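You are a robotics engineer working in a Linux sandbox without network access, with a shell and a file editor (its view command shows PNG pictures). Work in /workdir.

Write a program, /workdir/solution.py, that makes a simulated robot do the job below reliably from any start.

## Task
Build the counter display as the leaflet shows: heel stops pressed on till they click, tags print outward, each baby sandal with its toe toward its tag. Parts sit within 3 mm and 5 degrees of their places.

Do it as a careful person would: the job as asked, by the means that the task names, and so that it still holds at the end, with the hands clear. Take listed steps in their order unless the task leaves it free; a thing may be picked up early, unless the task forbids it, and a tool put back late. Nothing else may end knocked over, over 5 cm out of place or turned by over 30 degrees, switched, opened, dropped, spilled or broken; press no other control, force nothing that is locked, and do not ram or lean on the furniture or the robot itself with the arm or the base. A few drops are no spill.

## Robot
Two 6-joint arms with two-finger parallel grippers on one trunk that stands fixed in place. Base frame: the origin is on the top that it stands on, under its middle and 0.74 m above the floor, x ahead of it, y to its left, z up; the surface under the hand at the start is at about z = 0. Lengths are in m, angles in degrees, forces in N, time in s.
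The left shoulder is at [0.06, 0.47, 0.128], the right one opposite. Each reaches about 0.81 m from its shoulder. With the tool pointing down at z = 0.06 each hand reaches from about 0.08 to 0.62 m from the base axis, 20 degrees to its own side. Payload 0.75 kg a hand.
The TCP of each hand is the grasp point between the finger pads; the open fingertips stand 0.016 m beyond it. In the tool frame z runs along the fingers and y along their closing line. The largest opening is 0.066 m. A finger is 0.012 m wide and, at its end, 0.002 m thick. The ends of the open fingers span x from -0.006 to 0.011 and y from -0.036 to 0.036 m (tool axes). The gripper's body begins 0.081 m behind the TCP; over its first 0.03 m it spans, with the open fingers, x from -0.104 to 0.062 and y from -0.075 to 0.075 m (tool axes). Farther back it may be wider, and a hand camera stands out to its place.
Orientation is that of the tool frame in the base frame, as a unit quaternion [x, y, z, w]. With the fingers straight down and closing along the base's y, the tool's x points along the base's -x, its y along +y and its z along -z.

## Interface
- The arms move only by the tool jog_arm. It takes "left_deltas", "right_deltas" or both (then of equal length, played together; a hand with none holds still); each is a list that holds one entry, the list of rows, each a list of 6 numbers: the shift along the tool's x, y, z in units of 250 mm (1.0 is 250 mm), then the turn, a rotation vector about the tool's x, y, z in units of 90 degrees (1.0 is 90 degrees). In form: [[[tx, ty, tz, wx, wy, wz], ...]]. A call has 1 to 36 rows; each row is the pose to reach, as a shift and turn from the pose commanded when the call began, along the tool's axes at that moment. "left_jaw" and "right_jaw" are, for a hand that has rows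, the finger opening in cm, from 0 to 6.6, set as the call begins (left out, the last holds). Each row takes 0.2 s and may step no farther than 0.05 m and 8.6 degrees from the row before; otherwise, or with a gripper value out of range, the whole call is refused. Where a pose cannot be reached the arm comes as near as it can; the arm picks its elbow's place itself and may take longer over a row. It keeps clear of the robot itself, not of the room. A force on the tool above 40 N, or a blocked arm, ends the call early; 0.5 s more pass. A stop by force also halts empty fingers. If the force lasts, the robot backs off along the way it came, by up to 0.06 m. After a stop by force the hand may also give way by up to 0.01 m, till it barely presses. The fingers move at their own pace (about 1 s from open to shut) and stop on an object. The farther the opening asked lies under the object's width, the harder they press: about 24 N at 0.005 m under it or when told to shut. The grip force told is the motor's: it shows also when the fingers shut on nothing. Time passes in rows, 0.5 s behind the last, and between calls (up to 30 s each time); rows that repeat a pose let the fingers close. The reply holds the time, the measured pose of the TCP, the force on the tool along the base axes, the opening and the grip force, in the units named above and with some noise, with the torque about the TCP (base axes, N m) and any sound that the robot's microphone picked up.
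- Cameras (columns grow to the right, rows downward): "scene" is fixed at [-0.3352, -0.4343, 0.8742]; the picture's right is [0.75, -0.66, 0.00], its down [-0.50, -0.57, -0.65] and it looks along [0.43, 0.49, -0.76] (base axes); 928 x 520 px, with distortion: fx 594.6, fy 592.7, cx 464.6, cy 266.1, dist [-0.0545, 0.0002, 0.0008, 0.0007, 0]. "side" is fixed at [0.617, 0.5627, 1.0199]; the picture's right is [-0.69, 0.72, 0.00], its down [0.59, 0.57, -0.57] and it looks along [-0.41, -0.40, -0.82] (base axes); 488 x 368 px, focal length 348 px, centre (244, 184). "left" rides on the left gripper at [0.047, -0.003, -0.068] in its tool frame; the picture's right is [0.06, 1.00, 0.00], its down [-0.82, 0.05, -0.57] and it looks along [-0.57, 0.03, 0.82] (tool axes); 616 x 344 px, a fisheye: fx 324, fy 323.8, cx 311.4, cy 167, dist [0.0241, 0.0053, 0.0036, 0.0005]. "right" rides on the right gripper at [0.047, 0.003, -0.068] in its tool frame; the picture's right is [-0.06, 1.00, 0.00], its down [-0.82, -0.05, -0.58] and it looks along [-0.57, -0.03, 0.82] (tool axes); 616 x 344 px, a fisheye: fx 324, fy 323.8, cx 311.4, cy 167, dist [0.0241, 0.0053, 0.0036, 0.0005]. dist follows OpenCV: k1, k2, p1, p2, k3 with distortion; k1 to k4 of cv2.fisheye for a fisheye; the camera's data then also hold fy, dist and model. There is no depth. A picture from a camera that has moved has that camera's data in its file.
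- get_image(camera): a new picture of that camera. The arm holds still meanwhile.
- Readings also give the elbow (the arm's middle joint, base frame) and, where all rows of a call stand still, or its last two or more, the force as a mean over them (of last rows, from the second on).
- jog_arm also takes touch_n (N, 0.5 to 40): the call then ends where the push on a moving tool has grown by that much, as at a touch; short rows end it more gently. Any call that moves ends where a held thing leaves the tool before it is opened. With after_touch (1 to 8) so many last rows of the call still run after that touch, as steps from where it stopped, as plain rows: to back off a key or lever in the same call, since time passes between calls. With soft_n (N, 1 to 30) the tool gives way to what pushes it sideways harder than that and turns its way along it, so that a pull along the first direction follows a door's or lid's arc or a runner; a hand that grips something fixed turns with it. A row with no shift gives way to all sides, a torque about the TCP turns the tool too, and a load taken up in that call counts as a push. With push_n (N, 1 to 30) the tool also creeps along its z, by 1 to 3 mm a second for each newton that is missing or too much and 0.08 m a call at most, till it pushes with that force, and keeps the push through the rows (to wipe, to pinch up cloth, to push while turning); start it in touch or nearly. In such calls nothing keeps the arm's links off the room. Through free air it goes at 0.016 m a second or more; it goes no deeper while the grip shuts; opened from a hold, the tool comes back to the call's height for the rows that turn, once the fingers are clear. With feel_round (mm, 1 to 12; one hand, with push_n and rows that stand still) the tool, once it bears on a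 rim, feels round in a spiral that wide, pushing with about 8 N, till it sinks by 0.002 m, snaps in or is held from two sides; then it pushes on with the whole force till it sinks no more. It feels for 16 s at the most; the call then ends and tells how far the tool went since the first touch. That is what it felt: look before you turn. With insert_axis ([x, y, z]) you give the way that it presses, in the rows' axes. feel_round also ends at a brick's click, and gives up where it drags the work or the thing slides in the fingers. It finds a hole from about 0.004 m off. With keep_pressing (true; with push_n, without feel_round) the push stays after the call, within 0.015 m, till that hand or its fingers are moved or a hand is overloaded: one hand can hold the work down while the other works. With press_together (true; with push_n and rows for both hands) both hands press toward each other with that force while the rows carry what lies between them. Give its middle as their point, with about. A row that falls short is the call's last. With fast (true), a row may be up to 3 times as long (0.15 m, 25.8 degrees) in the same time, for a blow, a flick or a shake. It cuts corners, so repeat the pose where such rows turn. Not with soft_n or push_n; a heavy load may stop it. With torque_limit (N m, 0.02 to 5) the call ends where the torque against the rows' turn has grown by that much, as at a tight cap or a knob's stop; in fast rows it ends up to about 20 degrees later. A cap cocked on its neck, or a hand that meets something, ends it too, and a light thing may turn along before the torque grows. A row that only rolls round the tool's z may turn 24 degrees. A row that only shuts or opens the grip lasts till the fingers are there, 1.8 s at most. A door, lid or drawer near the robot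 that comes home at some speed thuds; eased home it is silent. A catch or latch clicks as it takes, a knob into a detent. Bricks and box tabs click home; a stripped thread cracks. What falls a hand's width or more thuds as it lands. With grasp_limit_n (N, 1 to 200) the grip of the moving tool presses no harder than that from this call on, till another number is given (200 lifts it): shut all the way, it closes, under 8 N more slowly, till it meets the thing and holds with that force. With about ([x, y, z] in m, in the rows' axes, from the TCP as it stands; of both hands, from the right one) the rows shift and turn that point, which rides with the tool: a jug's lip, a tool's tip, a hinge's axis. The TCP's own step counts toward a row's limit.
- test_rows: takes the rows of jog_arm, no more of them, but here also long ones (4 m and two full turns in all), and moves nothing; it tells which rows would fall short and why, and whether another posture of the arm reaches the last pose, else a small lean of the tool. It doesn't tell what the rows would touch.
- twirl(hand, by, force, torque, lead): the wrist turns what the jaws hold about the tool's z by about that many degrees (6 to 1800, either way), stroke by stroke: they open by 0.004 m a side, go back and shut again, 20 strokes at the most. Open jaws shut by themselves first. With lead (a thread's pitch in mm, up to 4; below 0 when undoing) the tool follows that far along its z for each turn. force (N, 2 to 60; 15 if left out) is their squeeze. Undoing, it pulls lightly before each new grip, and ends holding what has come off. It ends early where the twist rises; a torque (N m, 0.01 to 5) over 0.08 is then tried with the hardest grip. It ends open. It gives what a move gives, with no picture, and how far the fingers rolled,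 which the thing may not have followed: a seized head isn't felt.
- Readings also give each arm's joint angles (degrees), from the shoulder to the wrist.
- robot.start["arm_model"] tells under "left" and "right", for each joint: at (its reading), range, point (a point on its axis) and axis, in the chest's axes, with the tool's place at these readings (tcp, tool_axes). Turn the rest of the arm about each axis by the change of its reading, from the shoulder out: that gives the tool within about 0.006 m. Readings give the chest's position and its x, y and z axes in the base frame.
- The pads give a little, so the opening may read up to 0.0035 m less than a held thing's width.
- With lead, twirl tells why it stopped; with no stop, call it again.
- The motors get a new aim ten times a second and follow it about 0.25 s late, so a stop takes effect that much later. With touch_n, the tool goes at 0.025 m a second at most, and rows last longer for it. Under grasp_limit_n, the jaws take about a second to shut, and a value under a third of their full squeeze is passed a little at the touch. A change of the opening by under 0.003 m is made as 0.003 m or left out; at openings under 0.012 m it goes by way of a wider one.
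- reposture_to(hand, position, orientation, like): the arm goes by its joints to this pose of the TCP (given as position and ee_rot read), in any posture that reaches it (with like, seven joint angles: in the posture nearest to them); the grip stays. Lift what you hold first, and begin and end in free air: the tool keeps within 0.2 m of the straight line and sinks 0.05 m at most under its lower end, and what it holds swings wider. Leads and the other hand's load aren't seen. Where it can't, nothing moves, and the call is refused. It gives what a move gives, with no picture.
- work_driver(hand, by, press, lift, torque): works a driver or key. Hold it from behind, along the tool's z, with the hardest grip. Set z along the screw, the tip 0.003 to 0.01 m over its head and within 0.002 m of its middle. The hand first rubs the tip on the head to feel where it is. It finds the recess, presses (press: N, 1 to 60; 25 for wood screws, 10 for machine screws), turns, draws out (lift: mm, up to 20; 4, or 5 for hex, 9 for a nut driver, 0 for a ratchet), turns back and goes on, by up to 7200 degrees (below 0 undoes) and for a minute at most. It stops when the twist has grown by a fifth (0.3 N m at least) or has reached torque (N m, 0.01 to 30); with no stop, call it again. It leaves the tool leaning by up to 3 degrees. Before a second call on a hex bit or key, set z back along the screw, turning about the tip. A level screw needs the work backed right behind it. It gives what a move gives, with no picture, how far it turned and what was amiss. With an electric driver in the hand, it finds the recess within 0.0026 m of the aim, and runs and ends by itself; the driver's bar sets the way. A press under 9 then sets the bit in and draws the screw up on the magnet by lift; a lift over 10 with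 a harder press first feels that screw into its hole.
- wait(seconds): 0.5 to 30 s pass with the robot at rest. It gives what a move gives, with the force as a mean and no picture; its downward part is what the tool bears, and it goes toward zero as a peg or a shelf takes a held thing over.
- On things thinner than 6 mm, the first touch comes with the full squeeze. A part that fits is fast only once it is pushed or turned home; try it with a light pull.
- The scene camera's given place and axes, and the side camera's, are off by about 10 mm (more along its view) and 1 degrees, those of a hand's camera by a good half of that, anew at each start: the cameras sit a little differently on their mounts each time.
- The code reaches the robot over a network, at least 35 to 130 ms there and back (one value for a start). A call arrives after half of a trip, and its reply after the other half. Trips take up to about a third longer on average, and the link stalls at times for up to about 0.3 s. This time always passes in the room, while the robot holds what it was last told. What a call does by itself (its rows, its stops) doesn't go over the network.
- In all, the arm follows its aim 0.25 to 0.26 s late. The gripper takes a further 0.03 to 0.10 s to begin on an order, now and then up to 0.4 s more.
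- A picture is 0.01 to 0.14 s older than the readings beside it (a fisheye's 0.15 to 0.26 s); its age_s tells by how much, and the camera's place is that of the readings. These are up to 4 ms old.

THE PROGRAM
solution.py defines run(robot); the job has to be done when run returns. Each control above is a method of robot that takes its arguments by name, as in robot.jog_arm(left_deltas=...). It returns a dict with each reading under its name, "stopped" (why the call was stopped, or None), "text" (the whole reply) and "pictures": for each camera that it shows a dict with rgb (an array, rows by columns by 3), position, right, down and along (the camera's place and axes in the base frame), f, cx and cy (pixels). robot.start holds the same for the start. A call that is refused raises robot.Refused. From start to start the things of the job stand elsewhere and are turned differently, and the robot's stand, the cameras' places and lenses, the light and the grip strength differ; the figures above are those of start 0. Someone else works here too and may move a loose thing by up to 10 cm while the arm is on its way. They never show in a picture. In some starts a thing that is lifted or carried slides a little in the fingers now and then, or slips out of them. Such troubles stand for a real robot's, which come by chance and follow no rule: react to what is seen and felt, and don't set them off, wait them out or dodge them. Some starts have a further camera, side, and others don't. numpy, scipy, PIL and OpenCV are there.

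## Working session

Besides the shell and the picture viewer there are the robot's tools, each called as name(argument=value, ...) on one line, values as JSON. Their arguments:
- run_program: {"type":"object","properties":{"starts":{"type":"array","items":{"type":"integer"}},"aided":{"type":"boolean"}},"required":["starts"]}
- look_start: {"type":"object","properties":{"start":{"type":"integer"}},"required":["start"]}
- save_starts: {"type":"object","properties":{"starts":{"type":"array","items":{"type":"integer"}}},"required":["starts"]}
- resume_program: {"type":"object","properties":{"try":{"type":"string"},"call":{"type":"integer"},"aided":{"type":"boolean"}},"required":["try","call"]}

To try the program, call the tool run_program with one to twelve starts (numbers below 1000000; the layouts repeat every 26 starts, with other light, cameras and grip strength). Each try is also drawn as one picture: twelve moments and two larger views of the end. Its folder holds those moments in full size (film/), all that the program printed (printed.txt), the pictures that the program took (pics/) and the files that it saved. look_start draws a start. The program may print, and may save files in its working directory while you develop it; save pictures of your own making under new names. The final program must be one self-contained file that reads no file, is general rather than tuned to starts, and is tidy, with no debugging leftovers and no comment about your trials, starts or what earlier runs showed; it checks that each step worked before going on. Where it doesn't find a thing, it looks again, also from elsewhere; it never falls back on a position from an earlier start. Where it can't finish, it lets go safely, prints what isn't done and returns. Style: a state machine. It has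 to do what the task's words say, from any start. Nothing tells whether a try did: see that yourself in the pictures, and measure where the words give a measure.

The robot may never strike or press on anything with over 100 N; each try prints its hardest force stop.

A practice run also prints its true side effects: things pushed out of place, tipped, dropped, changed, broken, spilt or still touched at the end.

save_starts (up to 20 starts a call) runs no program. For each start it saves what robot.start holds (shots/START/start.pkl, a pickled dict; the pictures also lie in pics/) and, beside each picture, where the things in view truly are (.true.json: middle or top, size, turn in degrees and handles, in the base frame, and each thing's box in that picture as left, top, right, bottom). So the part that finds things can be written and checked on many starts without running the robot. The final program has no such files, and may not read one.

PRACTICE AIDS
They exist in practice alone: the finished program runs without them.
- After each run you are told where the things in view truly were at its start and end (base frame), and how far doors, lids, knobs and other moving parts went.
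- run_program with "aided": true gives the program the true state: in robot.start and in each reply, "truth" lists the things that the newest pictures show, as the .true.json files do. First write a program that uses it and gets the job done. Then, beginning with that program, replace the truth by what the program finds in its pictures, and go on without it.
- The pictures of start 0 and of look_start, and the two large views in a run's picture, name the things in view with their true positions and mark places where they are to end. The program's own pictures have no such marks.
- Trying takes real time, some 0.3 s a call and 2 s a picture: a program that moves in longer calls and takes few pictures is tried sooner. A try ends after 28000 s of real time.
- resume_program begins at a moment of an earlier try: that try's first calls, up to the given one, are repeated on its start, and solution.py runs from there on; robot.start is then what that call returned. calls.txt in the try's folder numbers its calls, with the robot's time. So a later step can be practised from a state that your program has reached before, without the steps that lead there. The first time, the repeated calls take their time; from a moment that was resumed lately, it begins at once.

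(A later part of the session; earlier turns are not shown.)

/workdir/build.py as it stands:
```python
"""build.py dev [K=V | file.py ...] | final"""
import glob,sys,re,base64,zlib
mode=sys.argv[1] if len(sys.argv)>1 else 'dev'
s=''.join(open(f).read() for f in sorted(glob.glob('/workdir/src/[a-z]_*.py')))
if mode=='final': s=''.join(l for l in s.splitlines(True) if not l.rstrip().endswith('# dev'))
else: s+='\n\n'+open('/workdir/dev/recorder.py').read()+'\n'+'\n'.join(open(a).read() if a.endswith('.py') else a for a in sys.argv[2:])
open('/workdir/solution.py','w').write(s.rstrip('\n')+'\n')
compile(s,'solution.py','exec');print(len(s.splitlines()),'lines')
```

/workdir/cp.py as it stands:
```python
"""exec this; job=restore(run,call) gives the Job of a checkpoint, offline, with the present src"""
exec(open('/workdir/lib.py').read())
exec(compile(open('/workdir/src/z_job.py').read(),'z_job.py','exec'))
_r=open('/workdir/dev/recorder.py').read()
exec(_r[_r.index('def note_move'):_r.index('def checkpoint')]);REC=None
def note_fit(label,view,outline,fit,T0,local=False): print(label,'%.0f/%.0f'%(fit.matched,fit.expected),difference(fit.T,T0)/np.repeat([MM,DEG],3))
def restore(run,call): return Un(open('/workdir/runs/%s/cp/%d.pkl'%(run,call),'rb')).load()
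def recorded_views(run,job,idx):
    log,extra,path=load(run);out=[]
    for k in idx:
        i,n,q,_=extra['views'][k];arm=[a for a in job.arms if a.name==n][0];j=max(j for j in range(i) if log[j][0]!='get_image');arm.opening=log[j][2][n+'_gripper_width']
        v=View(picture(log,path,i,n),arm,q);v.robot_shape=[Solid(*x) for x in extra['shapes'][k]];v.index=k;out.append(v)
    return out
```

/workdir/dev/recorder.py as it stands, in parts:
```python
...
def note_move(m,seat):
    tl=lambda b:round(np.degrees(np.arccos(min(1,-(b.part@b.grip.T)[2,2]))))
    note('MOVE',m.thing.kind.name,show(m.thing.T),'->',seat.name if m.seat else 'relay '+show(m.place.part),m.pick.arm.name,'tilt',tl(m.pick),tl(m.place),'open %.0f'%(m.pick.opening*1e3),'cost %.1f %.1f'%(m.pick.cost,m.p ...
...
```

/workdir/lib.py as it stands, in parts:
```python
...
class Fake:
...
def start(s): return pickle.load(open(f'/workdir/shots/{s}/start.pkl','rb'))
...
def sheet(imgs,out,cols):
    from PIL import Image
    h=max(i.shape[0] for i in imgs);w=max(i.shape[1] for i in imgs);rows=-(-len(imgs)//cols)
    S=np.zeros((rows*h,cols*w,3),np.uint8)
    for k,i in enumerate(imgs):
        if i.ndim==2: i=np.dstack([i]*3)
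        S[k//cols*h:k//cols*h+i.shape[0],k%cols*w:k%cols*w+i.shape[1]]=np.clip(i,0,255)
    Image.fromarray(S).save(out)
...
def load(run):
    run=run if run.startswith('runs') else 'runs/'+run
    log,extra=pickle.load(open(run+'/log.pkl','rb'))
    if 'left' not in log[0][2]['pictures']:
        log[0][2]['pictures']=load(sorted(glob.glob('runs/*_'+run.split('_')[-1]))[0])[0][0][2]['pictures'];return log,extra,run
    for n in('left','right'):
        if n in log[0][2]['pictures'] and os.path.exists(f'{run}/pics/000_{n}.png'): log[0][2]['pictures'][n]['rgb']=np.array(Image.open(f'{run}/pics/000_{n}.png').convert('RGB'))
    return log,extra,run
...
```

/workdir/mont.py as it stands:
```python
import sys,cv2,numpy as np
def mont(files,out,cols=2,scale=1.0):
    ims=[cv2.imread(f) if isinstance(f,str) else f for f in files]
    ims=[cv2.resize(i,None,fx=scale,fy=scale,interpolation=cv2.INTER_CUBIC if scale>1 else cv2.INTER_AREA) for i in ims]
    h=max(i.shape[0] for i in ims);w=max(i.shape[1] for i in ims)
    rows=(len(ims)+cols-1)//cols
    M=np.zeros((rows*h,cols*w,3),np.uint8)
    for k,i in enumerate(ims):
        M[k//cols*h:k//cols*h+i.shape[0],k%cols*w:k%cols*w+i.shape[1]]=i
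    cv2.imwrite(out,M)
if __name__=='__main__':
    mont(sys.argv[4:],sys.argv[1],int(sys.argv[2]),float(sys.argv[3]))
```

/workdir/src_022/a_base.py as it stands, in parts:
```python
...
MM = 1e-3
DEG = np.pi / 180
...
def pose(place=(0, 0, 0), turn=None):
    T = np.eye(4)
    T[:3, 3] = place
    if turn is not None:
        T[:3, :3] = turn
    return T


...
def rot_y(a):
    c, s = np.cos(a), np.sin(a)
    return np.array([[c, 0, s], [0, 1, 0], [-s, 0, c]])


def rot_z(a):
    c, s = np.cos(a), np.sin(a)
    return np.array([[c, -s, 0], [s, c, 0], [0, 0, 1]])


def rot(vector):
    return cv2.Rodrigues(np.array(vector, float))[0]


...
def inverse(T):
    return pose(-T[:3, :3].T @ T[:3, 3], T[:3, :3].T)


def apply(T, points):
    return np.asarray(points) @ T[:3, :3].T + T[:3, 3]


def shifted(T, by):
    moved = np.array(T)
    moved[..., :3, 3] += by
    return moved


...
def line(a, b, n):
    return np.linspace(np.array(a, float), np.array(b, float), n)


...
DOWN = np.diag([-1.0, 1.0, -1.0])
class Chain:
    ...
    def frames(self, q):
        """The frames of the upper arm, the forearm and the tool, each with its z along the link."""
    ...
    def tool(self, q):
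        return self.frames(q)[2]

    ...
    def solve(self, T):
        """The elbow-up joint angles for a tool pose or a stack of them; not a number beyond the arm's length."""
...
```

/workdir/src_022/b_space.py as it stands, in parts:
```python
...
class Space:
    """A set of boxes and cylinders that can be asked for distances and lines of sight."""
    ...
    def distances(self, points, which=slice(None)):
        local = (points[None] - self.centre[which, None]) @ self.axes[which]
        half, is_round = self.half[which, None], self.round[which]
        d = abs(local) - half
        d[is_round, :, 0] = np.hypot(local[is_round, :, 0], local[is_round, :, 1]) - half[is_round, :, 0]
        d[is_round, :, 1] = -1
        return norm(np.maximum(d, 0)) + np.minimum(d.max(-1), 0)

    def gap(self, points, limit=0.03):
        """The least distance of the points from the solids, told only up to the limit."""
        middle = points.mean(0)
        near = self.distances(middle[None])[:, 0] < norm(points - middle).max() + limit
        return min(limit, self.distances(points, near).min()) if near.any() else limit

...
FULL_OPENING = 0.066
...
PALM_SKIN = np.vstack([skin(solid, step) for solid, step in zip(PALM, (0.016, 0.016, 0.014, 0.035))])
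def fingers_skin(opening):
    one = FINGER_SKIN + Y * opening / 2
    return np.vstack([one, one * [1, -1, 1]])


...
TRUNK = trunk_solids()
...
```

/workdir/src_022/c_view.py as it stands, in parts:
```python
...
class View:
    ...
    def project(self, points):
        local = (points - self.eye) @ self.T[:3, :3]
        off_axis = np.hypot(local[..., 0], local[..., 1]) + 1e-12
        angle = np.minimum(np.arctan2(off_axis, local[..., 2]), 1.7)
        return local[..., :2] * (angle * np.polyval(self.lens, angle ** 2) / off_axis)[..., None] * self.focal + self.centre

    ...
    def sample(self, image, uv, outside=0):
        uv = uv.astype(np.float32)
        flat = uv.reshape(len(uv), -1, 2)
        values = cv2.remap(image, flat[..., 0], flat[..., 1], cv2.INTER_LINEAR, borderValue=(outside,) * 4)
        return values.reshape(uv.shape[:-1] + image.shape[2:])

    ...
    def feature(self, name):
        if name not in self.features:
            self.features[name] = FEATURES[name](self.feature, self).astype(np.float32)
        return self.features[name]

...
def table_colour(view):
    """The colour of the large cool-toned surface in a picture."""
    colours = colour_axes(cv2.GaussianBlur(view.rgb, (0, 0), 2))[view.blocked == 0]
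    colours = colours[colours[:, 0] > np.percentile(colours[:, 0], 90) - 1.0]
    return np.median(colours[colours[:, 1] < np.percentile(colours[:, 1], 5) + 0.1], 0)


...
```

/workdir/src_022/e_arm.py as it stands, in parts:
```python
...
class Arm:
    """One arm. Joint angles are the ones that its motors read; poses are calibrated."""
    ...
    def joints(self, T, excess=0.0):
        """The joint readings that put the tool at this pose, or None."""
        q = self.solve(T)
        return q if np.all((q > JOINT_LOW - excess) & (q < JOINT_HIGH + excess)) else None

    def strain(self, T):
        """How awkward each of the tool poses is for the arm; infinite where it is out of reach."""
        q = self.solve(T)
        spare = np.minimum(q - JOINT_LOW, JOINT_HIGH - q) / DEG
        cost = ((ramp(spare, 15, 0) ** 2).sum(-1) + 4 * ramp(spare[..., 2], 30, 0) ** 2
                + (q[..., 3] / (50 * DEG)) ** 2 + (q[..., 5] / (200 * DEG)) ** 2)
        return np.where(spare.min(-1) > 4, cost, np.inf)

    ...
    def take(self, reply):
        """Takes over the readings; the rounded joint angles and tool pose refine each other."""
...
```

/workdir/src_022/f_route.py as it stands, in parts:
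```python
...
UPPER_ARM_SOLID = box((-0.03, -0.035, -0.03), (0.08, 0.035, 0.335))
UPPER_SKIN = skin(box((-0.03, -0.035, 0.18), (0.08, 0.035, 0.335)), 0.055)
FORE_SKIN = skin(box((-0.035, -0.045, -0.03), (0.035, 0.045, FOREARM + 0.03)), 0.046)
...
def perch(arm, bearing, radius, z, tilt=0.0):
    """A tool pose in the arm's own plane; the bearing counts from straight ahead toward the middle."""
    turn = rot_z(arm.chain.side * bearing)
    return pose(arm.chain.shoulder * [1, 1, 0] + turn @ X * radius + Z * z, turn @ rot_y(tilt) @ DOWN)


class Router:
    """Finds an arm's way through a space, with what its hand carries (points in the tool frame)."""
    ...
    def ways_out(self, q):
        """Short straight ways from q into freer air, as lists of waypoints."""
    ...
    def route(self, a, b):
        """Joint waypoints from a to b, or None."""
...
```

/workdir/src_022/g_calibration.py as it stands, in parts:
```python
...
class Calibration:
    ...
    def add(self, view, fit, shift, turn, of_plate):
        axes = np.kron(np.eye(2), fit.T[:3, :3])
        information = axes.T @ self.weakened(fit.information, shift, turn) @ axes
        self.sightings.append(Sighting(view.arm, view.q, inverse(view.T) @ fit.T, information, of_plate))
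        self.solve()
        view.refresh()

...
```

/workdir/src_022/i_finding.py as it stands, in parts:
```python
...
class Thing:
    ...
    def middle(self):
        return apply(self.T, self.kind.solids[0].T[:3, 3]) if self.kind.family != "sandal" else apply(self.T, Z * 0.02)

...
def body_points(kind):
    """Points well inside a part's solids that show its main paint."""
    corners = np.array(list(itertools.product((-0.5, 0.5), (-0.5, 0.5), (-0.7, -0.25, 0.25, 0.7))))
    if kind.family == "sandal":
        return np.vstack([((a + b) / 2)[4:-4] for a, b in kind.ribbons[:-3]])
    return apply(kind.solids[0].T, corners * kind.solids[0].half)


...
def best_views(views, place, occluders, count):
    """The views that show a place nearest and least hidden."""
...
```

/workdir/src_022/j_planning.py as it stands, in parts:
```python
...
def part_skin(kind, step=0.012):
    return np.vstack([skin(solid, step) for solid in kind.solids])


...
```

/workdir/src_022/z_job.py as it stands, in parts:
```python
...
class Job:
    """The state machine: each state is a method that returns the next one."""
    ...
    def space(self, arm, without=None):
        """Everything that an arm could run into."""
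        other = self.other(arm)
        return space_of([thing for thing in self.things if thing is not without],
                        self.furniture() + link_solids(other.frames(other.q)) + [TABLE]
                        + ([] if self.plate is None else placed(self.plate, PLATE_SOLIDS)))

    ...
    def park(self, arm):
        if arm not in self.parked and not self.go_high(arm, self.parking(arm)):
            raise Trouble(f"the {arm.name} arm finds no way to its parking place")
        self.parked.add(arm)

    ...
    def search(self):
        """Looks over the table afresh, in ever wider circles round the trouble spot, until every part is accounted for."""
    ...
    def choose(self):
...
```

```bash
cd /workdir && cat > t27.py <<'E'
"""t27.py RUN CP call... : model gaps along the commanded rows"""
exec(open('cp.py').read())
run,cp=sys.argv[1],int(sys.argv[2]);job=restore(run,cp);log,extra,_=load(run)
for call in map(int,sys.argv[3:]):
    name,k,r=log[call];n=[a for a in('left','right') if a+'_deltas' in k][0];arm=[a for a in job.arms if a.name==n][0]
    prev=[l[2] for l in log[:call] if l[0]!='get_image'][-1];arm.take(prev);q0=arm.q;arm.take(r);q1=arm.q
    rows=np.array(k[n+'_deltas'][0]);Ts=[pose(x[:3]*.25,rot(x[3:]*np.pi/2)) for x in rows]
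    print(call,n,'from',q0/DEG,'to',q1/DEG,r['stopped'],[l for l in r['text'].splitlines() if 'reach' in l or 'heard' in l or 'row' in l])
    base=arm.chain.tool(q1)@inverse(Ts[-1]) if 'reach' not in r['text'] else arm.chain.tool(q0)
    for T in Ts:
        q=arm.chain.solve(base@T);up,fo,to=arm.frames(q);R=Router(arm,job.space(arm),arm.opening)
        parts=dict(tips=apply(to,R.tips),palm=apply(to,PALM_SKIN),fore=apply(fo,FORE_SKIN),up=apply(up,UPPER_SKIN))
        print('  ',q/DEG,to[:3,3]/MM,' '.join('%s %.0f'%(a,R.space.gap(p,.09)/MM) for a,p in parts.items()),'own %.0f'%(R.own.gap(apply(inverse(up)@to,PALM_SKIN),.2)/MM))
E
python3 t27.py 022_start105 522 523 | head -50; python3 t27.py 022_start112 368 369 | head -40
```

```text
523 right from [ 87.22  42.89  54.11   2.24  85.52 -92.59] to [ 47.22  20.43  51.11   2.   110.1  -45.29] None ['heard: thud']
   [ 86.99  43.25  53.91   3.27  85.47 -93.4 ] [75.2  76.18 64.2 ] tips 15 palm 12 fore 56 up 90 own 200
   [ 87.03  46.67  45.7    3.05  90.25 -93.17] [75.89 88.61 73.86] tips 23 palm 25 fore 56 up 90 own 200
   [ 87.08  50.1   37.49   2.83  95.03 -92.95] [76.52 98.02 83.05] tips 33 palm 34 fore 55 up 90 own 200
   [ 87.12  53.52  29.29   2.62  99.8  -92.73] [ 77.08 104.38  91.64] tips 42 palm 41 fore 56 up 90 own 189
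   [ 87.1   51.8   29.38   2.63  99.75 -92.74] [ 77.1  105.15 108.42] tips 59 palm 40 fore 60 up 90 own 189
   [ 83.77  49.24  31.09   2.59 100.67 -88.79] [109.8   95.94 125.18] tips 62 palm 52 fore 90 up 90 own 188
   [ 80.44  46.66  32.83   2.54 101.57 -84.84] [141.38  84.27 141.62] tips 33 palm 64 fore 90 up 90 own 185
   [ 77.11  44.07  34.59   2.49 102.46 -80.89] [171.64  70.25 157.69] tips 7 palm 80 fore 90 up 90 own 182
   [ 73.78  41.47  36.38   2.44 103.34 -76.94] [200.38  54.04 173.39] tips 15 palm 90 fore 90 up 90 own 179
   [ 70.45  38.86  38.18   2.39 104.2  -72.99] [227.42  35.78 188.67] tips 31 palm 90 fore 90 up 90 own 177
   [ 67.12  36.24  40.     2.34 105.06 -69.04] [252.59  15.65 203.52] tips 46 palm 90 fore 90 up 90 own 176
   [ 63.8   33.62  41.83   2.28 105.91 -65.09] [275.76  -6.17 217.91] tips 67 palm 90 fore 90 up 90 own 174
   [ 60.48  30.99  43.67   2.23 106.76 -61.13] [296.81 -29.47 231.82] tips 90 palm 90 fore 90 up 90 own 173
   [ 57.16  28.36  45.52   2.17 107.6  -57.17] [315.61 -54.04 245.23] tips 90 palm 90 fore 90 up 90 own 173
   [ 53.84  25.72  47.37   2.12 108.44 -53.22] [332.09 -79.68 258.1 ] tips 90 palm 90 fore 90 up 90 own 173
   [ 50.53  23.08  49.24   2.06 109.27 -49.26] [ 346.19 -106.16  270.43] tips 90 palm 90 fore 90 up 90 own 174
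   [ 47.22  20.43  51.11   2.   110.1  -45.29] [ 357.86 -133.25  282.2 ] tips 90 palm 90 fore 90 up 90 own 175
369 left from [55.97 28.4  63.19  4.49 88.29 55.29] to [ 54.2  -10.31 141.67 -13.32  74.1  -27.21] None ["left hand out of reach, approached as far as the arm can: row 17 (row 17: the arm would meet the robot's body; short by 0.009 m and 2.0 degrees)"]
   [55.97 28.95 63.2   4.49 88.29 55.29] [331.39  55.61 150.75] tips 28 palm 89 fore 90 up 90 own 200
   [55.9  22.47 68.57  4.43 89.93 55.28] [315.94  80.6  177.3 ] tips 54 palm 90 fore 90 up 90 own 200
   [55.9  22.47 68.57  4.43 89.93 55.28] [315.94  80.6  177.3 ] tips 54 palm 90 fore 90 up 90 own 200
   [55.76 20.15 73.93  3.11 88.78 49.24] [310.92  98.58 168.28] tips 43 palm 90 fore 90 up 90 own 200
   [55.62 17.83 79.29  1.79 87.63 43.2 ] [305.2  117.44 159.22] tips 33 palm 90 fore 90 up 90 own 200
   [55.48 15.51 84.65  0.47 86.48 37.16] [298.8  137.12 150.16] tips 30 palm 90 fore 90 up 90 own 200
   [55.33 13.19 90.02 -0.84 85.34 31.13] [291.73 157.57 141.12] tips 42 palm 90 fore 90 up 90 own 200
   [55.19 10.87 95.38 -2.16 84.19 25.09] [284.01 178.75 132.14] tips 38 palm 86 fore 90 up 90 own 200
   [ 55.05   8.54 100.74  -3.48  83.05  19.05] [275.65 200.6  123.23] tips 28 palm 72 fore 90 up 90 own 200
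   [ 54.9    6.21 106.11  -4.8   81.91  13.01] [266.68 223.06 114.42] tips 35 palm 61 fore 90 up 90 own 185
   [ 54.76   3.88 111.47  -6.12  80.77   6.97] [257.11 246.1  105.73] tips 49 palm 57 fore 90 up 90 own 168
   [ 54.61   1.55 116.84  -7.43  79.63   0.92] [246.97 269.65  97.19] tips 65 palm 62 fore 90 up 90 own 149
   [ 54.46  -0.8  122.21  -8.75  78.5   -5.12] [236.26 293.65  88.8 ] tips 66 palm 48 fore 90 up 90 own 126
   [ 54.31  -3.14 127.57 -10.07  77.37 -11.17] [225.03 318.07  80.59] tips 52 palm 40 fore 90 up 90 own 103
   [ 54.16  -5.49 132.94 -11.39  76.25 -17.22] [213.28 342.84  72.57] tips 36 palm 52 fore 90 up 90 own 80
   [ 54.01  -7.86 138.31 -12.7   75.14 -23.28] [201.05 367.9   64.76] tips 38 palm 69 fore 90 up 90 own 51
   [ 53.85 -10.23 143.67 -14.02  74.03 -29.34] [188.35 393.22  57.16] tips 25 palm 50 fore 90 up 90 own 21
   [ 53.85 -10.23 143.67 -14.02  74.03 -29.34] [188.35 393.22  57.16] tips 25 palm 50 fore 90 up 90 own 21
   [ 53.85 -10.23 143.67 -14.02  74.03 -29.34] [188.35 393.22  57.16] tips 25 palm 50 fore 90 up 90 own 21
```

```bash
cd /workdir && python3 - <<'E'
exec(open('lib.py').read())
import collections
for run in ('022_start107','022_start112','022_start123','022_start105'):
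    log,extra,_=load(run);n=0
    for i,(name,k,r) in enumerate(log):
        L=[l for l in r.get('text','').splitlines() if 'reach' in l or 'left the tool' in l or 'thud' in l]
        if L and n<4: n+=1;print(run,i,name,L[0][:230],r.get('left_joint angles'),r.get('left_position'))
E
grep -v "miss \|down\|sink\|still" runs/022_start107/notes.txt | grep -B4 -A6 "TROUBLE" | cut -c1-200 | head -40; grep -v "miss \|down\|sink" runs/022_start105/notes.txt | grep "still.*shelf" | head
```

```text
022_start107 332 jog_arm left hand out of reach, approached as far as the arm can: row 1 (row 1: the arm would meet the robot's body; short by 0.006 m and 0.0 degrees) [18.5, -18.6, 0.0, 148.5, -9.9, 58.1, -52.6] [0.2255, 0.4454, 0.0428]
022_start107 359 jog_arm left hand out of reach, approached as far as the arm can: row 1 (row 1: the arm would meet the robot's body; short by 0.009 m and 0.0 degrees) [25.7, -11.9, 0.0, 146.6, -17.6, 62.1, 139.8] [0.225, 0.45, 0.0377]
022_start112 369 jog_arm left hand out of reach, approached as far as the arm can: row 17 (row 17: the arm would meet the robot's body; short by 0.009 m and 2.0 degrees) [54.2, -10.3, 0.0, 141.7, -13.3, 74.1, -27.2] [0.1823, 0.3761, 0.0592]
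022_start112 477 jog_arm left hand out of reach, approached as far as the arm can: row 13 (row 13: the arm would meet the robot's body; short by 0.011 m and 4.0 degrees) [51.8, -11.2, 0.0, 141.4, -13.0, 74.6, -28.0] [0.1859, 0.38, 0.0627]
022_start112 583 jog_arm left hand out of reach, approached as far as the arm can: row 13 (row 13: the arm would meet the robot's body; short by 0.011 m and 4.0 degrees) [51.8, -11.5, 0.0, 141.4, -13.0, 74.9, -28.3] [0.1857, 0.3805, 0.064]
022_start112 687 jog_arm left hand out of reach, approached as far as the arm can: row 13 (row 13: the arm would meet the robot's body; short by 0.01 m and 4.0 degrees) [52.1, -11.3, 0.0, 141.4, -13.1, 74.8, -27.9] [0.1853, 0.3801, 0.0632]
022_start123 281 jog_arm stopped in row 5 (left hand): the held thing left the tool; the commanded pose is now the measured one [19.2, -11.8, 0.0, 137.9, 3.1, 53.6, 17.5] [0.2843, 0.3829, 0.0573]
022_start105 523 jog_arm heard: thud [10.8, -15.2, 0.0, 95.3, 1.7, 99.6, -2.1] [0.3297, 0.4131, 0.2852]
327 t530   seat v69 16/16 [ 0.4  0.6 -0.  -0.  -0.   0.1]
327 t530   verify shelf v69 49/52 [ 0.9 -0.3  0.1  0.1  0.1  0.2]
327 t530 MOVE shelf (233.8 447.2 0.5 | 0.0 0.0 -76.6) -> relay (136.0 76.0 0.0 | 0.0 0.0 -90.0) left tilt 10 10 open 66 cost 0.6 1.0
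330 t537   confirm v70 51/54 [ 0.4 -0.2  1.   0.  -0.  -0. ]
332 t539 TROUBLE the left arm was stopped: out of reach
353 t567 MOVE shelf (234.2 447.1 1.5 | 0.0 0.1 -76.6) -> relay (124.0 112.0 0.0 | 0.0 0.0 90.0) left tilt 20 20 open 66 cost 0.8 0.1
356 t574   confirm v77 50/50 [-0.3  0.4  0.4  0.   0.   0.1]
359 t578 TROUBLE the left arm was stopped: out of reach
377 t605 MOVE shelf (233.8 447.5 1.9 | 0.0 0.1 -76.5) -> relay (88.0 124.0 0.0 | 0.0 0.0 -60.0) left tilt 20 20 open 66 cost 0.3 1.0
380 t611   confirm v83 54/60 [ 0.4 -1.  -0.6  0.1 -0.  -0. ]
385 t617   grip 0.0569 32.8 [-0.   0.8 -0.1]
388 t619   hold + 34 v84 33/36 [ 0.3  0.2 -0.3 -0.1 -0.  -0.1]
391 t626   hold + 32 v85 34/36 [-0.3 -0.  -0.1 -0.   0.3 -0. ]
394 t630   set [-0.  -1.   0.6 -0.4 -0.3  0.1] [0.1, -1.0, 3.8] 32.9
```

```bash
cd /workdir && cat > dev/x5.py <<'E'
def _run(robot):
    job=Job(robot);rnd=np.random.default_rng(int(robot.start['left_position'][0]*1e4));out=[]
    for arm in job.arms: job.park(arm)
    for arm in job.arms:
        R=Router(arm,Space(TRUNK),FULL_OPENING);n=0;t0=_time.time()
        while n<260:
            near=n<200
            T=perch(arm,rnd.uniform(-20,110)*DEG,rnd.uniform(.08,.3),rnd.uniform(0,.2)) if near else pose((rnd.uniform(-.02,.2),rnd.uniform(-.2,.2),rnd.uniform(0,.15)),DOWN)
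            T[:3,:3]=rot_z(rnd.uniform(-np.pi,np.pi))@rot_y(rnd.uniform(-45,45)*DEG)@DOWN
            if arm.strain(T)==np.inf: continue
            q=arm.solve(T);g=R.gap(q,.1)
            if not 0<g<.07: continue
            r=robot.test_rows(**{arm.name+'_deltas':arm.rows(list(line(arm.aim,q,5)[1:]))});out.append((arm.name,q,r['text']));n+=1
        pickle.dump(out,open('self.pkl','wb'))
    print(out[0][2][:600])
E
python3 build.py dev dev/x5.py
```

```text
2396 lines
```

run_program(starts=[5])

```text
start 5: the program ran to its end; ended at 56 s after 522 calls; force stops 0; side effects: none; picture: runs/023_start5/film.png
truly, at the start (base frame, m): short post middle [0.457, 0.073, 0.024], turned 5.0 degrees; short post middle [0.522, -0.261, 0.024], turned 89.0 degrees; display shelf middle [0.06, 0.14, 0.009], turned -105.0 degrees; article tag middle [0.352, -0.384, 0.017], turned -57.0 degrees; baby sandal middle [0.249, -0.252, 0.028], turned -90.0 degrees; medium post middle [0.594, 0.353, 0.042], turned 59.0 degrees; medium post middle [0.42, 0.499, 0.042], turned -47.0 degrees; display shelf middle [0.278, 0.333, 0.009], turned -82.0 degrees; article tag middle [0.466, -0.216, 0.017], turned -8.0 degrees; baby sandal middle [0.195, -0.369, 0.024], turned -1.0 degrees; tall post middle [0.437, 0.318, 0.059], turned -124.0 degrees; tall post middle [0.501, 0.344, 0.059], turned -104.0 degrees; display shelf middle [0.263, 0.472, 0.009], turned -61.0 degrees; article tag middle [0.461, -0.324, 0.017], turned 92.0 degrees; baby sandal middle [0.184, -0.163, 0.027], turned -104.0 degrees; heel stop middle [0.386, -0.289, 0.011], turned -104.0 degrees
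truly, at the end (base frame, m): short post middle [0.457, 0.073, 0.024], turned 5.0 degrees; short post middle [0.522, -0.261, 0.024], turned 89.0 degrees; display shelf middle [0.06, 0.14, 0.009], turned -105.0 degrees; article tag middle [0.352, -0.384, 0.017], turned -57.0 degrees; baby sandal middle [0.249, -0.252, 0.028], turned -90.0 degrees; medium post middle [0.594, 0.353, 0.042], turned 59.0 degrees; medium post middle [0.42, 0.499, 0.042], turned -47.0 degrees; display shelf middle [0.278, 0.333, 0.009], turned -82.0 degrees; article tag middle [0.466, -0.216, 0.017], turned -8.0 degrees; baby sandal middle [0.195, -0.369, 0.024], turned -1.0 degrees; tall post middle [0.437, 0.318, 0.059], turned -124.0 degrees; tall post middle [0.501, 0.344, 0.059], turned -104.0 degrees; display shelf middle [0.263, 0.472, 0.009], turned -61.0 degrees; article tag middle [0.461, -0.324, 0.017], turned 92.0 degrees; baby sandal middle [0.184, -0.163, 0.027], turned -104.0 degrees; heel stop middle [0.386, -0.289, 0.011], turned -104.0 degrees
every row is in reach
```

```bash
cd /workdir && cat > t28.py <<'E'
exec(open('lib.py').read())
import collections,re
D=pickle.load(open('runs/023_start5/self.pkl','rb'));st=start(5);arms={n:Arm(Fake(st),n) for n in('left','right')}
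print(collections.Counter(re.sub(r'[-\d.]+','#',t)[:150] for _,_,t in D).most_common(8))
own=Space([UPPER_ARM_SOLID]);rows=[]
for n,q,t in D:
    a=arms[n];up,fo,to=a.frames(q);tips=fingers_skin(FULL_OPENING)
    g=[own.gap(apply(inverse(up)@to,S),.15) for S in(PALM_SKIN,tips)]+[Space(s).gap(apply(to,S),.15) for s in(TRUNK[:3],TRUNK[3:]) for S in(PALM_SKIN,tips)]+[Space(TRUNK[:3]).gap(apply(fo,FORE_SKIN),.15),Space(TRUNK[3:]).gap(apply(fo,FORE_SKIN),.15)]
    rows.append(np.r_['every row' not in t,np.array(g)/MM,q/DEG,to[:3,3]/MM])
R=np.array(rows);np.set_printoptions(precision=0,linewidth=200)
names='own-palm own-tips pole-palm pole-tips base-palm base-tips pole-fore base-fore'.split()
print('fails',R[:,0].sum(),'of',len(R))
for k,nm in enumerate(names):
    m=np.argmin(R[:,1:9],1)==k
    print(nm,'fail',np.sort(R[m&(R[:,0]>0),1+k])[::-1][:30],'\n    ok',np.sort(R[m&(R[:,0]==0),1+k])[:30])
E
python3 t28.py
```

```text
[('every row is in reach', 451), ('right hand would fall short: row # (row #: joint # at its end (# is at the shoulder); short by # m and # degrees; another posture of the arm reaches t', 29), ('left hand would fall short: row # (row #: joint # at its end (# is at the shoulder); short by # m and # degrees; another posture of the arm reaches th', 14), ("right hand would fall short: row # (row #: the arm would meet the robot's body; short by # m and # degrees; no clear posture reaches the last pose fro", 13), ("left hand would fall short: row # (row #: the arm would meet the robot's body; short by # m and # degrees; no clear posture reaches the last pose from", 9), ('left hand would fall short: row # (row #: joint # at its end (# is at the shoulder); short by # m and # degrees; no clear posture reaches the last pos', 1), ("left hand would fall short: row #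 (row #: the arm would meet the robot's body; short by # m and # degrees; another posture of the arm reaches the last", 1), ('left hand would fall short: row #, # (row #: joint # at its end (# is at the shoulder); short by # m and # degrees; another posture of the arm reaches', 1)]
fails 69.0 of 520
own-palm fail [67. 64. 61. 55. 48. 29. 28. 26. 24. 21. 21. 20. 19. 17. 17. 11. 11. 11. 11.  9.  8.  7.  5.  4.  2.  1.  0. -0. -1.] 
    ok [-7. -0. -0. -0.  0.  2.  3.  3.  3.  4.  4.  4.  4.  4.  5.  5.  5.  7.  7.  7.  8.  8.  9.  9.  9.  9. 10. 11. 11. 12.]
own-tips fail [61. 29.  5.  5.  4.] 
    ok [-6. -2. -1. -1. -1.  0.  1.  1.  2.  2.  2.  3.  3.  3.  3.  3.  4.  4.  6.  6.  6.  6.  7.  7.  7.  8.  8.  8.  9.  9.]
pole-palm fail [68. 54. 53. 38. 31. 21. 17. 17. 16.  6.] 
    ok [ 3.  4.  4.  5.  5.  7.  8. 12. 13. 14. 17. 17. 17. 17. 17. 18. 21. 21. 21. 21. 23. 24. 24. 27. 29. 29. 30. 30. 30. 33.]
pole-tips fail [66. 63. 55. 54. 45. 43. 28. 24. 23. 19.  8.] 
    ok [ 2.  4.  4.  8. 10. 10. 15. 16. 17. 18. 20. 20. 21. 24. 28. 33. 34. 34. 35. 37. 39. 40. 40. 41. 42. 44. 44. 44. 44. 46.]
base-palm fail [66. 56. 24. 19. 14.  9.  9.  3.  0.] 
    ok [46. 59. 63.]
base-tips fail [67. 20. 13.  6.  1.] 
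    ok [11. 16. 17. 19. 21. 23. 34. 34. 35. 36. 37. 42. 47. 50. 50. 51. 51. 51. 53. 53. 53. 54. 58. 59. 60. 60. 61. 66. 68. 68.]
pole-fore fail [] 
    ok [ 5. 22. 24. 24. 26. 45. 57. 60.]
base-fore fail [] 
    ok []
```

```bash
cd /workdir && cat >> t28.py <<'E'
print('-----')
J=[(re.search(r'joint (\d)',t).group(1),q/DEG) for n,q,t in D if 'at its end' in t]
print(collections.Counter(j for j,_ in J))
for j,q in J[:12]: print(j,q)
B=np.array(["robot's body" in t for _,_,t in D]);ok=R[:,0]==0
for r,(n,q,t) in zip(R[B],[d for d,b in zip(D,B) if b]): print(r[1:9],r[9:15],re.search('short by ([\d.]+)',t).group(1))
E
python3 t28.py | sed -n '/-----/,$p'
```

```text
-----
Counter({'6': 45, '5': 1})
6 [  29.  -25.  140.  -10.   38. -161.]
6 [  83.  -16.  136.   19.   70. -123.]
6 [102. -24. 144. -53.  50. -85.]
6 [  91.    4.  132.   22.   58. -136.]
6 [  52.   -8.  150.   13.   56. -157.]
6 [  74.   -7.  148.   24.   53. -137.]
6 [-25. -39. 149.  25.  42. 136.]
6 [ 93. -29. 153. -50.  43. -92.]
6 [ 98. -39. 151. -46.  52. -99.]
6 [  81.    7.  114.    2.   65. -162.]
6 [  83.   48.   37.    4.  107. -161.]
6 [  99.    3.  108.   -8.   66. -113.]
[  4.  12. 150. 150.  27.  11. 150.  96.] [ -1. -14. 151. -14.  55. 142.] 0.018
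[ 42.  42. 150. 150.  73.  13. 150. 144.] [ 28.   2. 139. -10.  81. -10.] 0.015
[ 18.  54. 150. 150.   9.  21. 150.  34.] [ 49. -19. 162. -49.  36. -71.] 0.014
[ -0.  26. 150. 150.  24.  26. 150.  84.] [ -9. -34. 157.  -4.  52.  30.] 0.006
[  9.  27. 150. 150.  23.  14. 150.  74.] [  6. -12. 155. -27.  45. -56.] 0.016
[  8.  12. 150. 150.  42.  11. 150. 116.] [ 47. -11. 147. -11.  74. -15.] 0.034
[  2.  10. 150. 150.  15.   3. 150.  74.] [   2.   -5.  154.   36.   58. -148.] 0.021
[  0.   5. 150. 150.  29.  23. 150. 110.] [ -3. -23. 149. -13.  65. -43.] 0.012
[ 30.  63. 150. 150.  24.  63. 150.  60.] [ 66. -18. 157. -44.  30. -93.] 0.015
[ 19.  54. 150. 150.  14.  50. 150.  40.] [-17. -31. 161.  60.  48.  71.] 0.007
[  6.   4. 150. 150.  29.  19. 150. 128.] [104. -28. 147.  -6.  78. -18.] 0.027
[ 17.  20. 150. 150.  69.  24. 150. 150.] [107. -14. 139. -10.  89. 166.] 0.009
[  7.  57. 150. 150.   0.  14. 150.  20.] [ 56. -20. 165. -52.  35. -69.] 0.032
[  7.  25. 150. 150.  19.  20. 150.  69.] [  4. -16. 155.  35.  50.  57.] 0.003
[ 15.   5. 150. 150.  38.  24. 150. 126.] [ 34. -20. 145. -15.  77. -29.] 0.016
[ 10.   5. 150. 150.  38.  18. 150. 115.] [  46.  -13.  146.   18.   75. -155.] 0.027
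[ 29.  60. 150. 150.  19.  27. 150.  48.] [ 86.  -4. 160. -69.  47. -34.] 0.01
[ 32.  86. 150. 150.   9.  85. 150.  46.] [  88.  -25.  161.  -32.   16. -134.] 0.011
[  5.  19. 150. 150.  14.  11. 150.  78.] [117. -14. 154. -26.  50. -54.] 0.022
[  6.  86. 150. 150.   3.  81. 150.  29.] [ -9. -27. 166.  83.  17.  77.] 0.038
[ -1.   5. 150. 150.  32.   0. 150.  99.] [ 67. -12. 150. -16.  61. 152.] 0.028
[ 12.  33. 150. 150.  47.   1. 150. 123.] [  36.    2.  143.   19.   71. -163.] 0.015
[ 17.  13. 150. 150.  44.   6. 150. 116.] [ 68.  -0. 145. -23.  76. -18.] 0.023/workdir/t28.py:21: SyntaxWarning: invalid escape sequence '\d'
  for r,(n,q,t) in zip(R[B],[d for d,b in zip(D,B) if b]): print(r[1:9],r[9:15],re.search('short by ([\d.]+)',t).group(1))
```

```bash
cd /workdir && cat > t29.py <<'E'
exec(open('lib.py').read())
import re
D=[d for d in pickle.load(open('runs/023_start5/self.pkl','rb')) if 'at its end' not in d[2] and d[1][2]>120*DEG];st=start(5);arms={n:Arm(Fake(st),n) for n in('left','right')}
depth=[float(re.search(r'short by ([\d.]+)',t).group(1)) if 'body' in t else -1 for _,_,t in D]
for q in ([18.5,-18.6,148.5,-9.9,58.1,-52.6],[25.7,-11.9,146.6,-17.6,62.1,139.8],[54.2,-10.3,141.7,-13.3,74.1,-27.2],[51.8,-11.2,141.4,-13,74.6,-28]): D.append(('left',np.array(q)*DEG,''));depth.append(0)
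depth=np.array(depth);bad=depth>=0;print(len(D),bad.sum())
tips=fingers_skin(FULL_OPENING);sets=dict(palm=PALM_SKIN,tips=tips,low=tips[tips[:,2]>-.03],all=np.vstack([tips,PALM_SKIN]))
F={}
for k,(n,q,t) in enumerate(D):
    a=arms[n];up,fo,to=a.frames(q)
    for nm,S in sets.items():
        P=apply(to,S)-a.chain.shoulder*[1,1,0];r=np.hypot(P[:,0],P[:,1])
        for h in (0,.03,.06,.09,.13,.16):
            F.setdefault((nm,'capsule',h),[]).append(np.hypot(r,np.maximum(P[:,2]-h,0)).min())
        for R0,h in itertools.product((.06,.075,.09,.104),(.02,.05,.085,.12,.16)):
            F.setdefault((nm,'cyl',R0,h),[]).append(np.hypot(np.maximum(r-R0,0),np.maximum(P[:,2]-h,0)).min())
res=[]
for key,v in F.items():
    v=np.array(v);th=v[bad].max();res.append(((v[~bad]<=th).sum(),key,th/MM,(v[-4:]/MM).round(),np.sort(v[~bad])[:3].round(3)/MM))
for r in sorted(res,key=lambda r:r[0])[:12]: print(r)
E
python3 t29.py
```

```text
381 27
(np.int64(15), ('all', 'capsule', 0), np.float64(136.44190964040038), array([133., 131., 128., 130.]), array([118., 119., 121.]))
(np.int64(15), ('all', 'capsule', 0.03), np.float64(120.57855899136982), array([120., 120., 119., 121.]), array([107., 110., 113.]))
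(np.int64(17), ('all', 'cyl', 0.09, 0.05), np.float64(37.32910720522373), array([31., 31., 27., 28.]), array([15., 21., 23.]))
(np.int64(18), ('all', 'cyl', 0.06, 0.05), np.float64(62.466595526770845), array([58., 58., 57., 58.]), array([44., 50., 50.]))
(np.int64(18), ('all', 'cyl', 0.075, 0.05), np.float64(49.7211070624451), array([45., 45., 42., 43.]), array([29., 36., 37.]))
(np.int64(20), ('all', 'cyl', 0.06, 0.02), np.float64(79.23369522985561), array([69., 68., 65., 67.]), array([56., 57., 58.]))
(np.int64(24), ('all', 'cyl', 0.104, 0.05), np.float64(32.09589654231467), array([18., 17., 13., 15.]), array([5., 8., 9.]))
(np.int64(24), ('all', 'cyl', 0.104, 0.085), np.float64(13.355229826233437), array([ 4.,  3., 13., 13.]), array([0., 0., 0.]))
(np.int64(28), ('all', 'cyl', 0.075, 0.02), np.float64(70.78003176313229), array([55., 54., 52., 55.]), array([42., 43., 44.]))
(np.int64(29), ('all', 'cyl', 0.09, 0.085), np.float64(27.331807215886926), array([15., 17., 27., 27.]), array([ 8., 11., 12.]))
(np.int64(37), ('all', 'cyl', 0.09, 0.02), np.float64(64.69579667357424), array([41., 39., 41., 44.]), array([27., 29., 30.]))
(np.int64(38), ('all', 'capsule', 0.06), np.float64(118.00114419132854), array([108., 110., 117., 118.]), array([ 96.,  97., 100.]))
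```

```bash
cd /workdir && cat > t30.py <<'E'
exec(open('cp.py').read())
def checkpoint(job): pass
def parts(R,q):
    up,fo,to=R.arm.frames(q);o=[]
    for a,p in dict(tips=apply(to,R.tips),palm=apply(to,PALM_SKIN),fore=apply(fo,FORE_SKIN),up=apply(up,UPPER_SKIN)).items():
        d=R.space.distances(p).min(1);k=np.argmin(d);o.append('%s %.0f@%s'%(a,d[k]/MM,(R.space.centre[k]/MM).round()))
    return ' '.join(o)+' own %.0f'%(Space([UPPER_ARM_SOLID]).gap(apply(inverse(up)@to,PALM_SKIN),.2)/MM)
if __name__=='__main__':
  for cp in (563,588):
    job=restore('022_start105',cp);job.is_in_doubt=False;job.choose();m=job.move;arm=m.pick.arm;note_move(m,job.seat)
    R=Router(arm,job.space(arm),FULL_OPENING);q=arm.joints(shifted(m.pick.part@m.pick.grip.T,Z*m.pick.rise));q2=arm.joints(shifted(m.place.part@m.pick.grip.T,Z*m.place.rise))
    for x in(arm.q,q,q2): print(x/DEG,parts(R,x))
    print('route',R.route(arm.q,q) is not None)
    R=Router(arm,job.space(arm,m.thing),.043,apply(inverse(m.pick.grip.T),part_skin(m.thing.kind)));print('carry',R.route(q,q2) is not None,len(R.ways_out(q)),len(R.ways_out(q2)))
E
python3 t30.py
```

```text
MOVE green tag (186.7 -304.6 -0.3 | -0.00 0.08 119.91) -> green tag in the right column right tilt 30 30 open 58 cost 1.6 1.2
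[ 43.87   1.43  74.64   1.37 106.9   -1.27] tips 237@[ 360. -126.   32.] palm 271@[657. 156. 130.] fore 97@[    0. -1288.  1000.] up 65@[    0. -1288.  1000.] own 200
[  22.85  -19.86  146.73   35.72   64.33 -116.61] tips 27@[ 187. -305.   17.] palm 60@[  60. -470.   42.] fore 29@[    0. -1288.  1000.] up 19@[    0. -1288.  1000.] own 30
[ 89.04  40.24  61.26 -29.15  81.87  94.52] tips 27@[279. 151. 103.] palm 42@[ 0.  0. 45.] fore 40@[-82.   0. 318.] up 124@[  60. -470.   80.] own 200
route False
carry False 1 8
MOVE green tag (186.7 -304.6 -0.3 | -0.00 0.08 119.91) -> green tag in the right column right tilt 30 30 open 58 cost 1.6 1.2
[ 14.    -4.9  106.21   0.79 121.   -61.38] tips 121@[    0. -1288.  1000.] palm 105@[    0. -1288.  1000.] fore 64@[    0. -1288.  1000.] up 59@[    0. -1288.  1000.] own 123
[  22.85  -19.86  146.73   35.72   64.33 -116.61] tips 27@[ 187. -305.   17.] palm 60@[  60. -470.   42.] fore 29@[    0. -1288.  1000.] up 19@[    0. -1288.  1000.] own 30
[ 89.04  40.24  61.26 -29.15  81.87  94.52] tips 27@[279. 151. 103.] palm 42@[ 0.  0. 45.] fore 40@[-82.   0. 318.] up 124@[  60. -470.   80.] own 200
route True
carry False 1 8
```

```bash
cd /workdir && grep "still.*green sandal" runs/022_start112/notes.txt | head -5; grep -h "still" runs/02*/notes.txt | awk '{k=$4" "$5; if($4=="shelf")k="shelf"; print}' | python3 -c "
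import sys,re,collections
D=collections.defaultdict(set)
for l in sys.stdin:
    m=re.search(r'still (.*) (\d+)/(\d+) paint ([\d.]+)',l);D[m.group(1).split()[-1]].add((round(int(m.group(2))/max(1,int(m.group(3))),1),round(float(m.group(4)),1)))
for k,v in D.items(): print(k,sorted(v)[:25])
"; grep -n "confirm\|seat \|v[0-9]" runs/022_start112/notes.txt | awk '$1>0' | grep "^[0-9]*:39[0-9]" | head
```

```text
396 t626    still green sandal 68/119 paint 0.00 view 1.0 [ 1.   2.2  0.1 -0.   0.   1. ]
506 t864    still green sandal 62/102 paint 0.00 view 1.0 [ 1.   2.7 -0.1  0.   0.   1.2]
610 t1089    still green sandal 25/54 paint 0.00 view 1.0 [-1.1  0.5  0.  -0.   0.  -1.7]
714 t1324    still green sandal 60/88 paint 0.00 view 1.1 [-1.1  2.2 -0.1 -0.  -0.  -1.4]
819 t1558    still green sandal 60/99 paint 0.00 view 1.0 [ 0.3  1.9  0.  -0.   0.   0.4]
shelf [(0.4, 1.0), (0.6, 0.5), (0.6, 1.0), (0.7, 1.0), (0.8, 0.3), (0.8, 1.0), (0.9, 1.0), (1.0, 1.0)]
sandal [(0.5, 0.0), (0.5, 0.8), (0.6, 0.0), (0.6, 0.8), (0.6, 0.9), (0.6, 1.0), (0.7, 0.0), (0.7, 0.8), (0.7, 0.9), (0.7, 1.0), (0.8, 0.8), (0.8, 0.9), (0.8, 1.0), (0.9, 0.8), (0.9, 0.9), (0.9, 1.0)]
post [(0.1, 1.0), (0.2, 0.9), (0.2, 1.0), (0.3, 0.9), (0.3, 1.0), (0.4, 0.5), (0.4, 0.9), (0.4, 1.0), (0.5, 1.0), (0.6, 1.0), (0.7, 1.0), (0.8, 1.0), (0.9, 1.0), (1.0, 1.0)]
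tag [(0.5, 1.0), (0.6, 0.5), (0.6, 0.6), (0.6, 0.8), (0.7, 0.7), (0.7, 1.0), (0.8, 0.2), (0.8, 0.5), (0.8, 0.7), (0.8, 0.8), (0.8, 1.0), (0.9, 0.2), (0.9, 0.5), (0.9, 0.6), (0.9, 0.8), (0.9, 0.9), (0.9, 1.0), (1.0, 0.2), (1.0, 0.4), (1.0, 0.6), (1.0, 0.7), (1.0, 0.8), (1.0, 0.9), (1.0, 1.0)]
stop [(0.2, 0.1), (0.4, 0.2), (0.4, 0.3), (0.5, 0.2), (0.5, 0.3), (0.5, 0.4), (0.6, 0.3), (0.7, 0.5), (0.8, 0.5), (0.8, 0.6), (0.8, 0.7), (0.9, 0.2), (0.9, 0.6), (0.9, 0.7), (0.9, 0.8), (1.0, 0.2), (1.0, 0.3), (1.0, 0.4), (1.0, 0.5), (1.0, 0.7), (1.0, 0.8), (1.0, 0.9)]
183:396 t626   plate v78 78/78 [-0.2 -0.2  0.2 -0.1  0.   0.1]
```

```bash
cd /workdir && cat > t31.py <<'E'
exec(open('cp.py').read())
run='022_start112';job=restore(run,368);th=[t for t in job.things if t.kind.name=='green sandal'][0]
V=recorded_views(run,job,range(72,84));near=best_views(V,th.middle(),Space(TRUNK),3);ims=[]
for v in near:
    uv=v.project(apply(th.T,body_points(th.kind)));print(v.index,v.arm.name,v.arm.table_colour,np.median(v.sample(v.rgb,uv),0),np.median(v.sample(v.feature('colour'),uv),0))
    ims.append(cv2.resize(v.rgb,None,fx=1,fy=1))
job=restore(run,130)
V=recorded_views(run,job,range(0,42));th=[t for t in job.things if t.kind.name=='green sandal'][0]
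for v in best_views(V,th.middle(),Space(TRUNK),6):
    uv=v.project(apply(th.T,body_points(th.kind)));print(v.index,v.arm.name,np.median(v.sample(v.rgb,uv),0),np.median(v.sample(v.feature('colour'),uv),0),table_colour(v)-v.arm.table_colour)
    ims.append(v.rgb)
print([table_colour(v)-v.arm.table_colour for v in near])
sheet(ims[:6],'v/a.png',3)
E
python3 t31.py
```

```text
80 left [ 4.57 -0.07  0.02] [0. 0. 0.] [0. 0. 0.]
79 left [ 4.57 -0.07  0.02] [66.21 67.01 65.01] [-0.24  0.05  0.02]
39 right [0. 0. 0.] [0. 0. 0.] [-0.12  0.01  0.  ]
38 right [0. 0. 0.] [0. 0. 0.] [-0.13  0.    0.  ]
22 right [75.7  81.5  50.19] [-0.47  0.45  0.22] [ 0.07  0.01 -0.  ]
18 right [83.88 88.69 55.21] [-0.38  0.45  0.21] [0.03 0.   0.  ]
17 right [72.33 78.2  45.2 ] [-0.49  0.47  0.22] [ 0.07 -0.   -0.  ]
19 right [83.03 86.19 54.51] [-0.39  0.44  0.19] [ 0.03 -0.    0.  ]
[array([0.16, 0.  , 0.  ], dtype=float32), array([0.09, 0.01, 0.  ], dtype=float32)]
```

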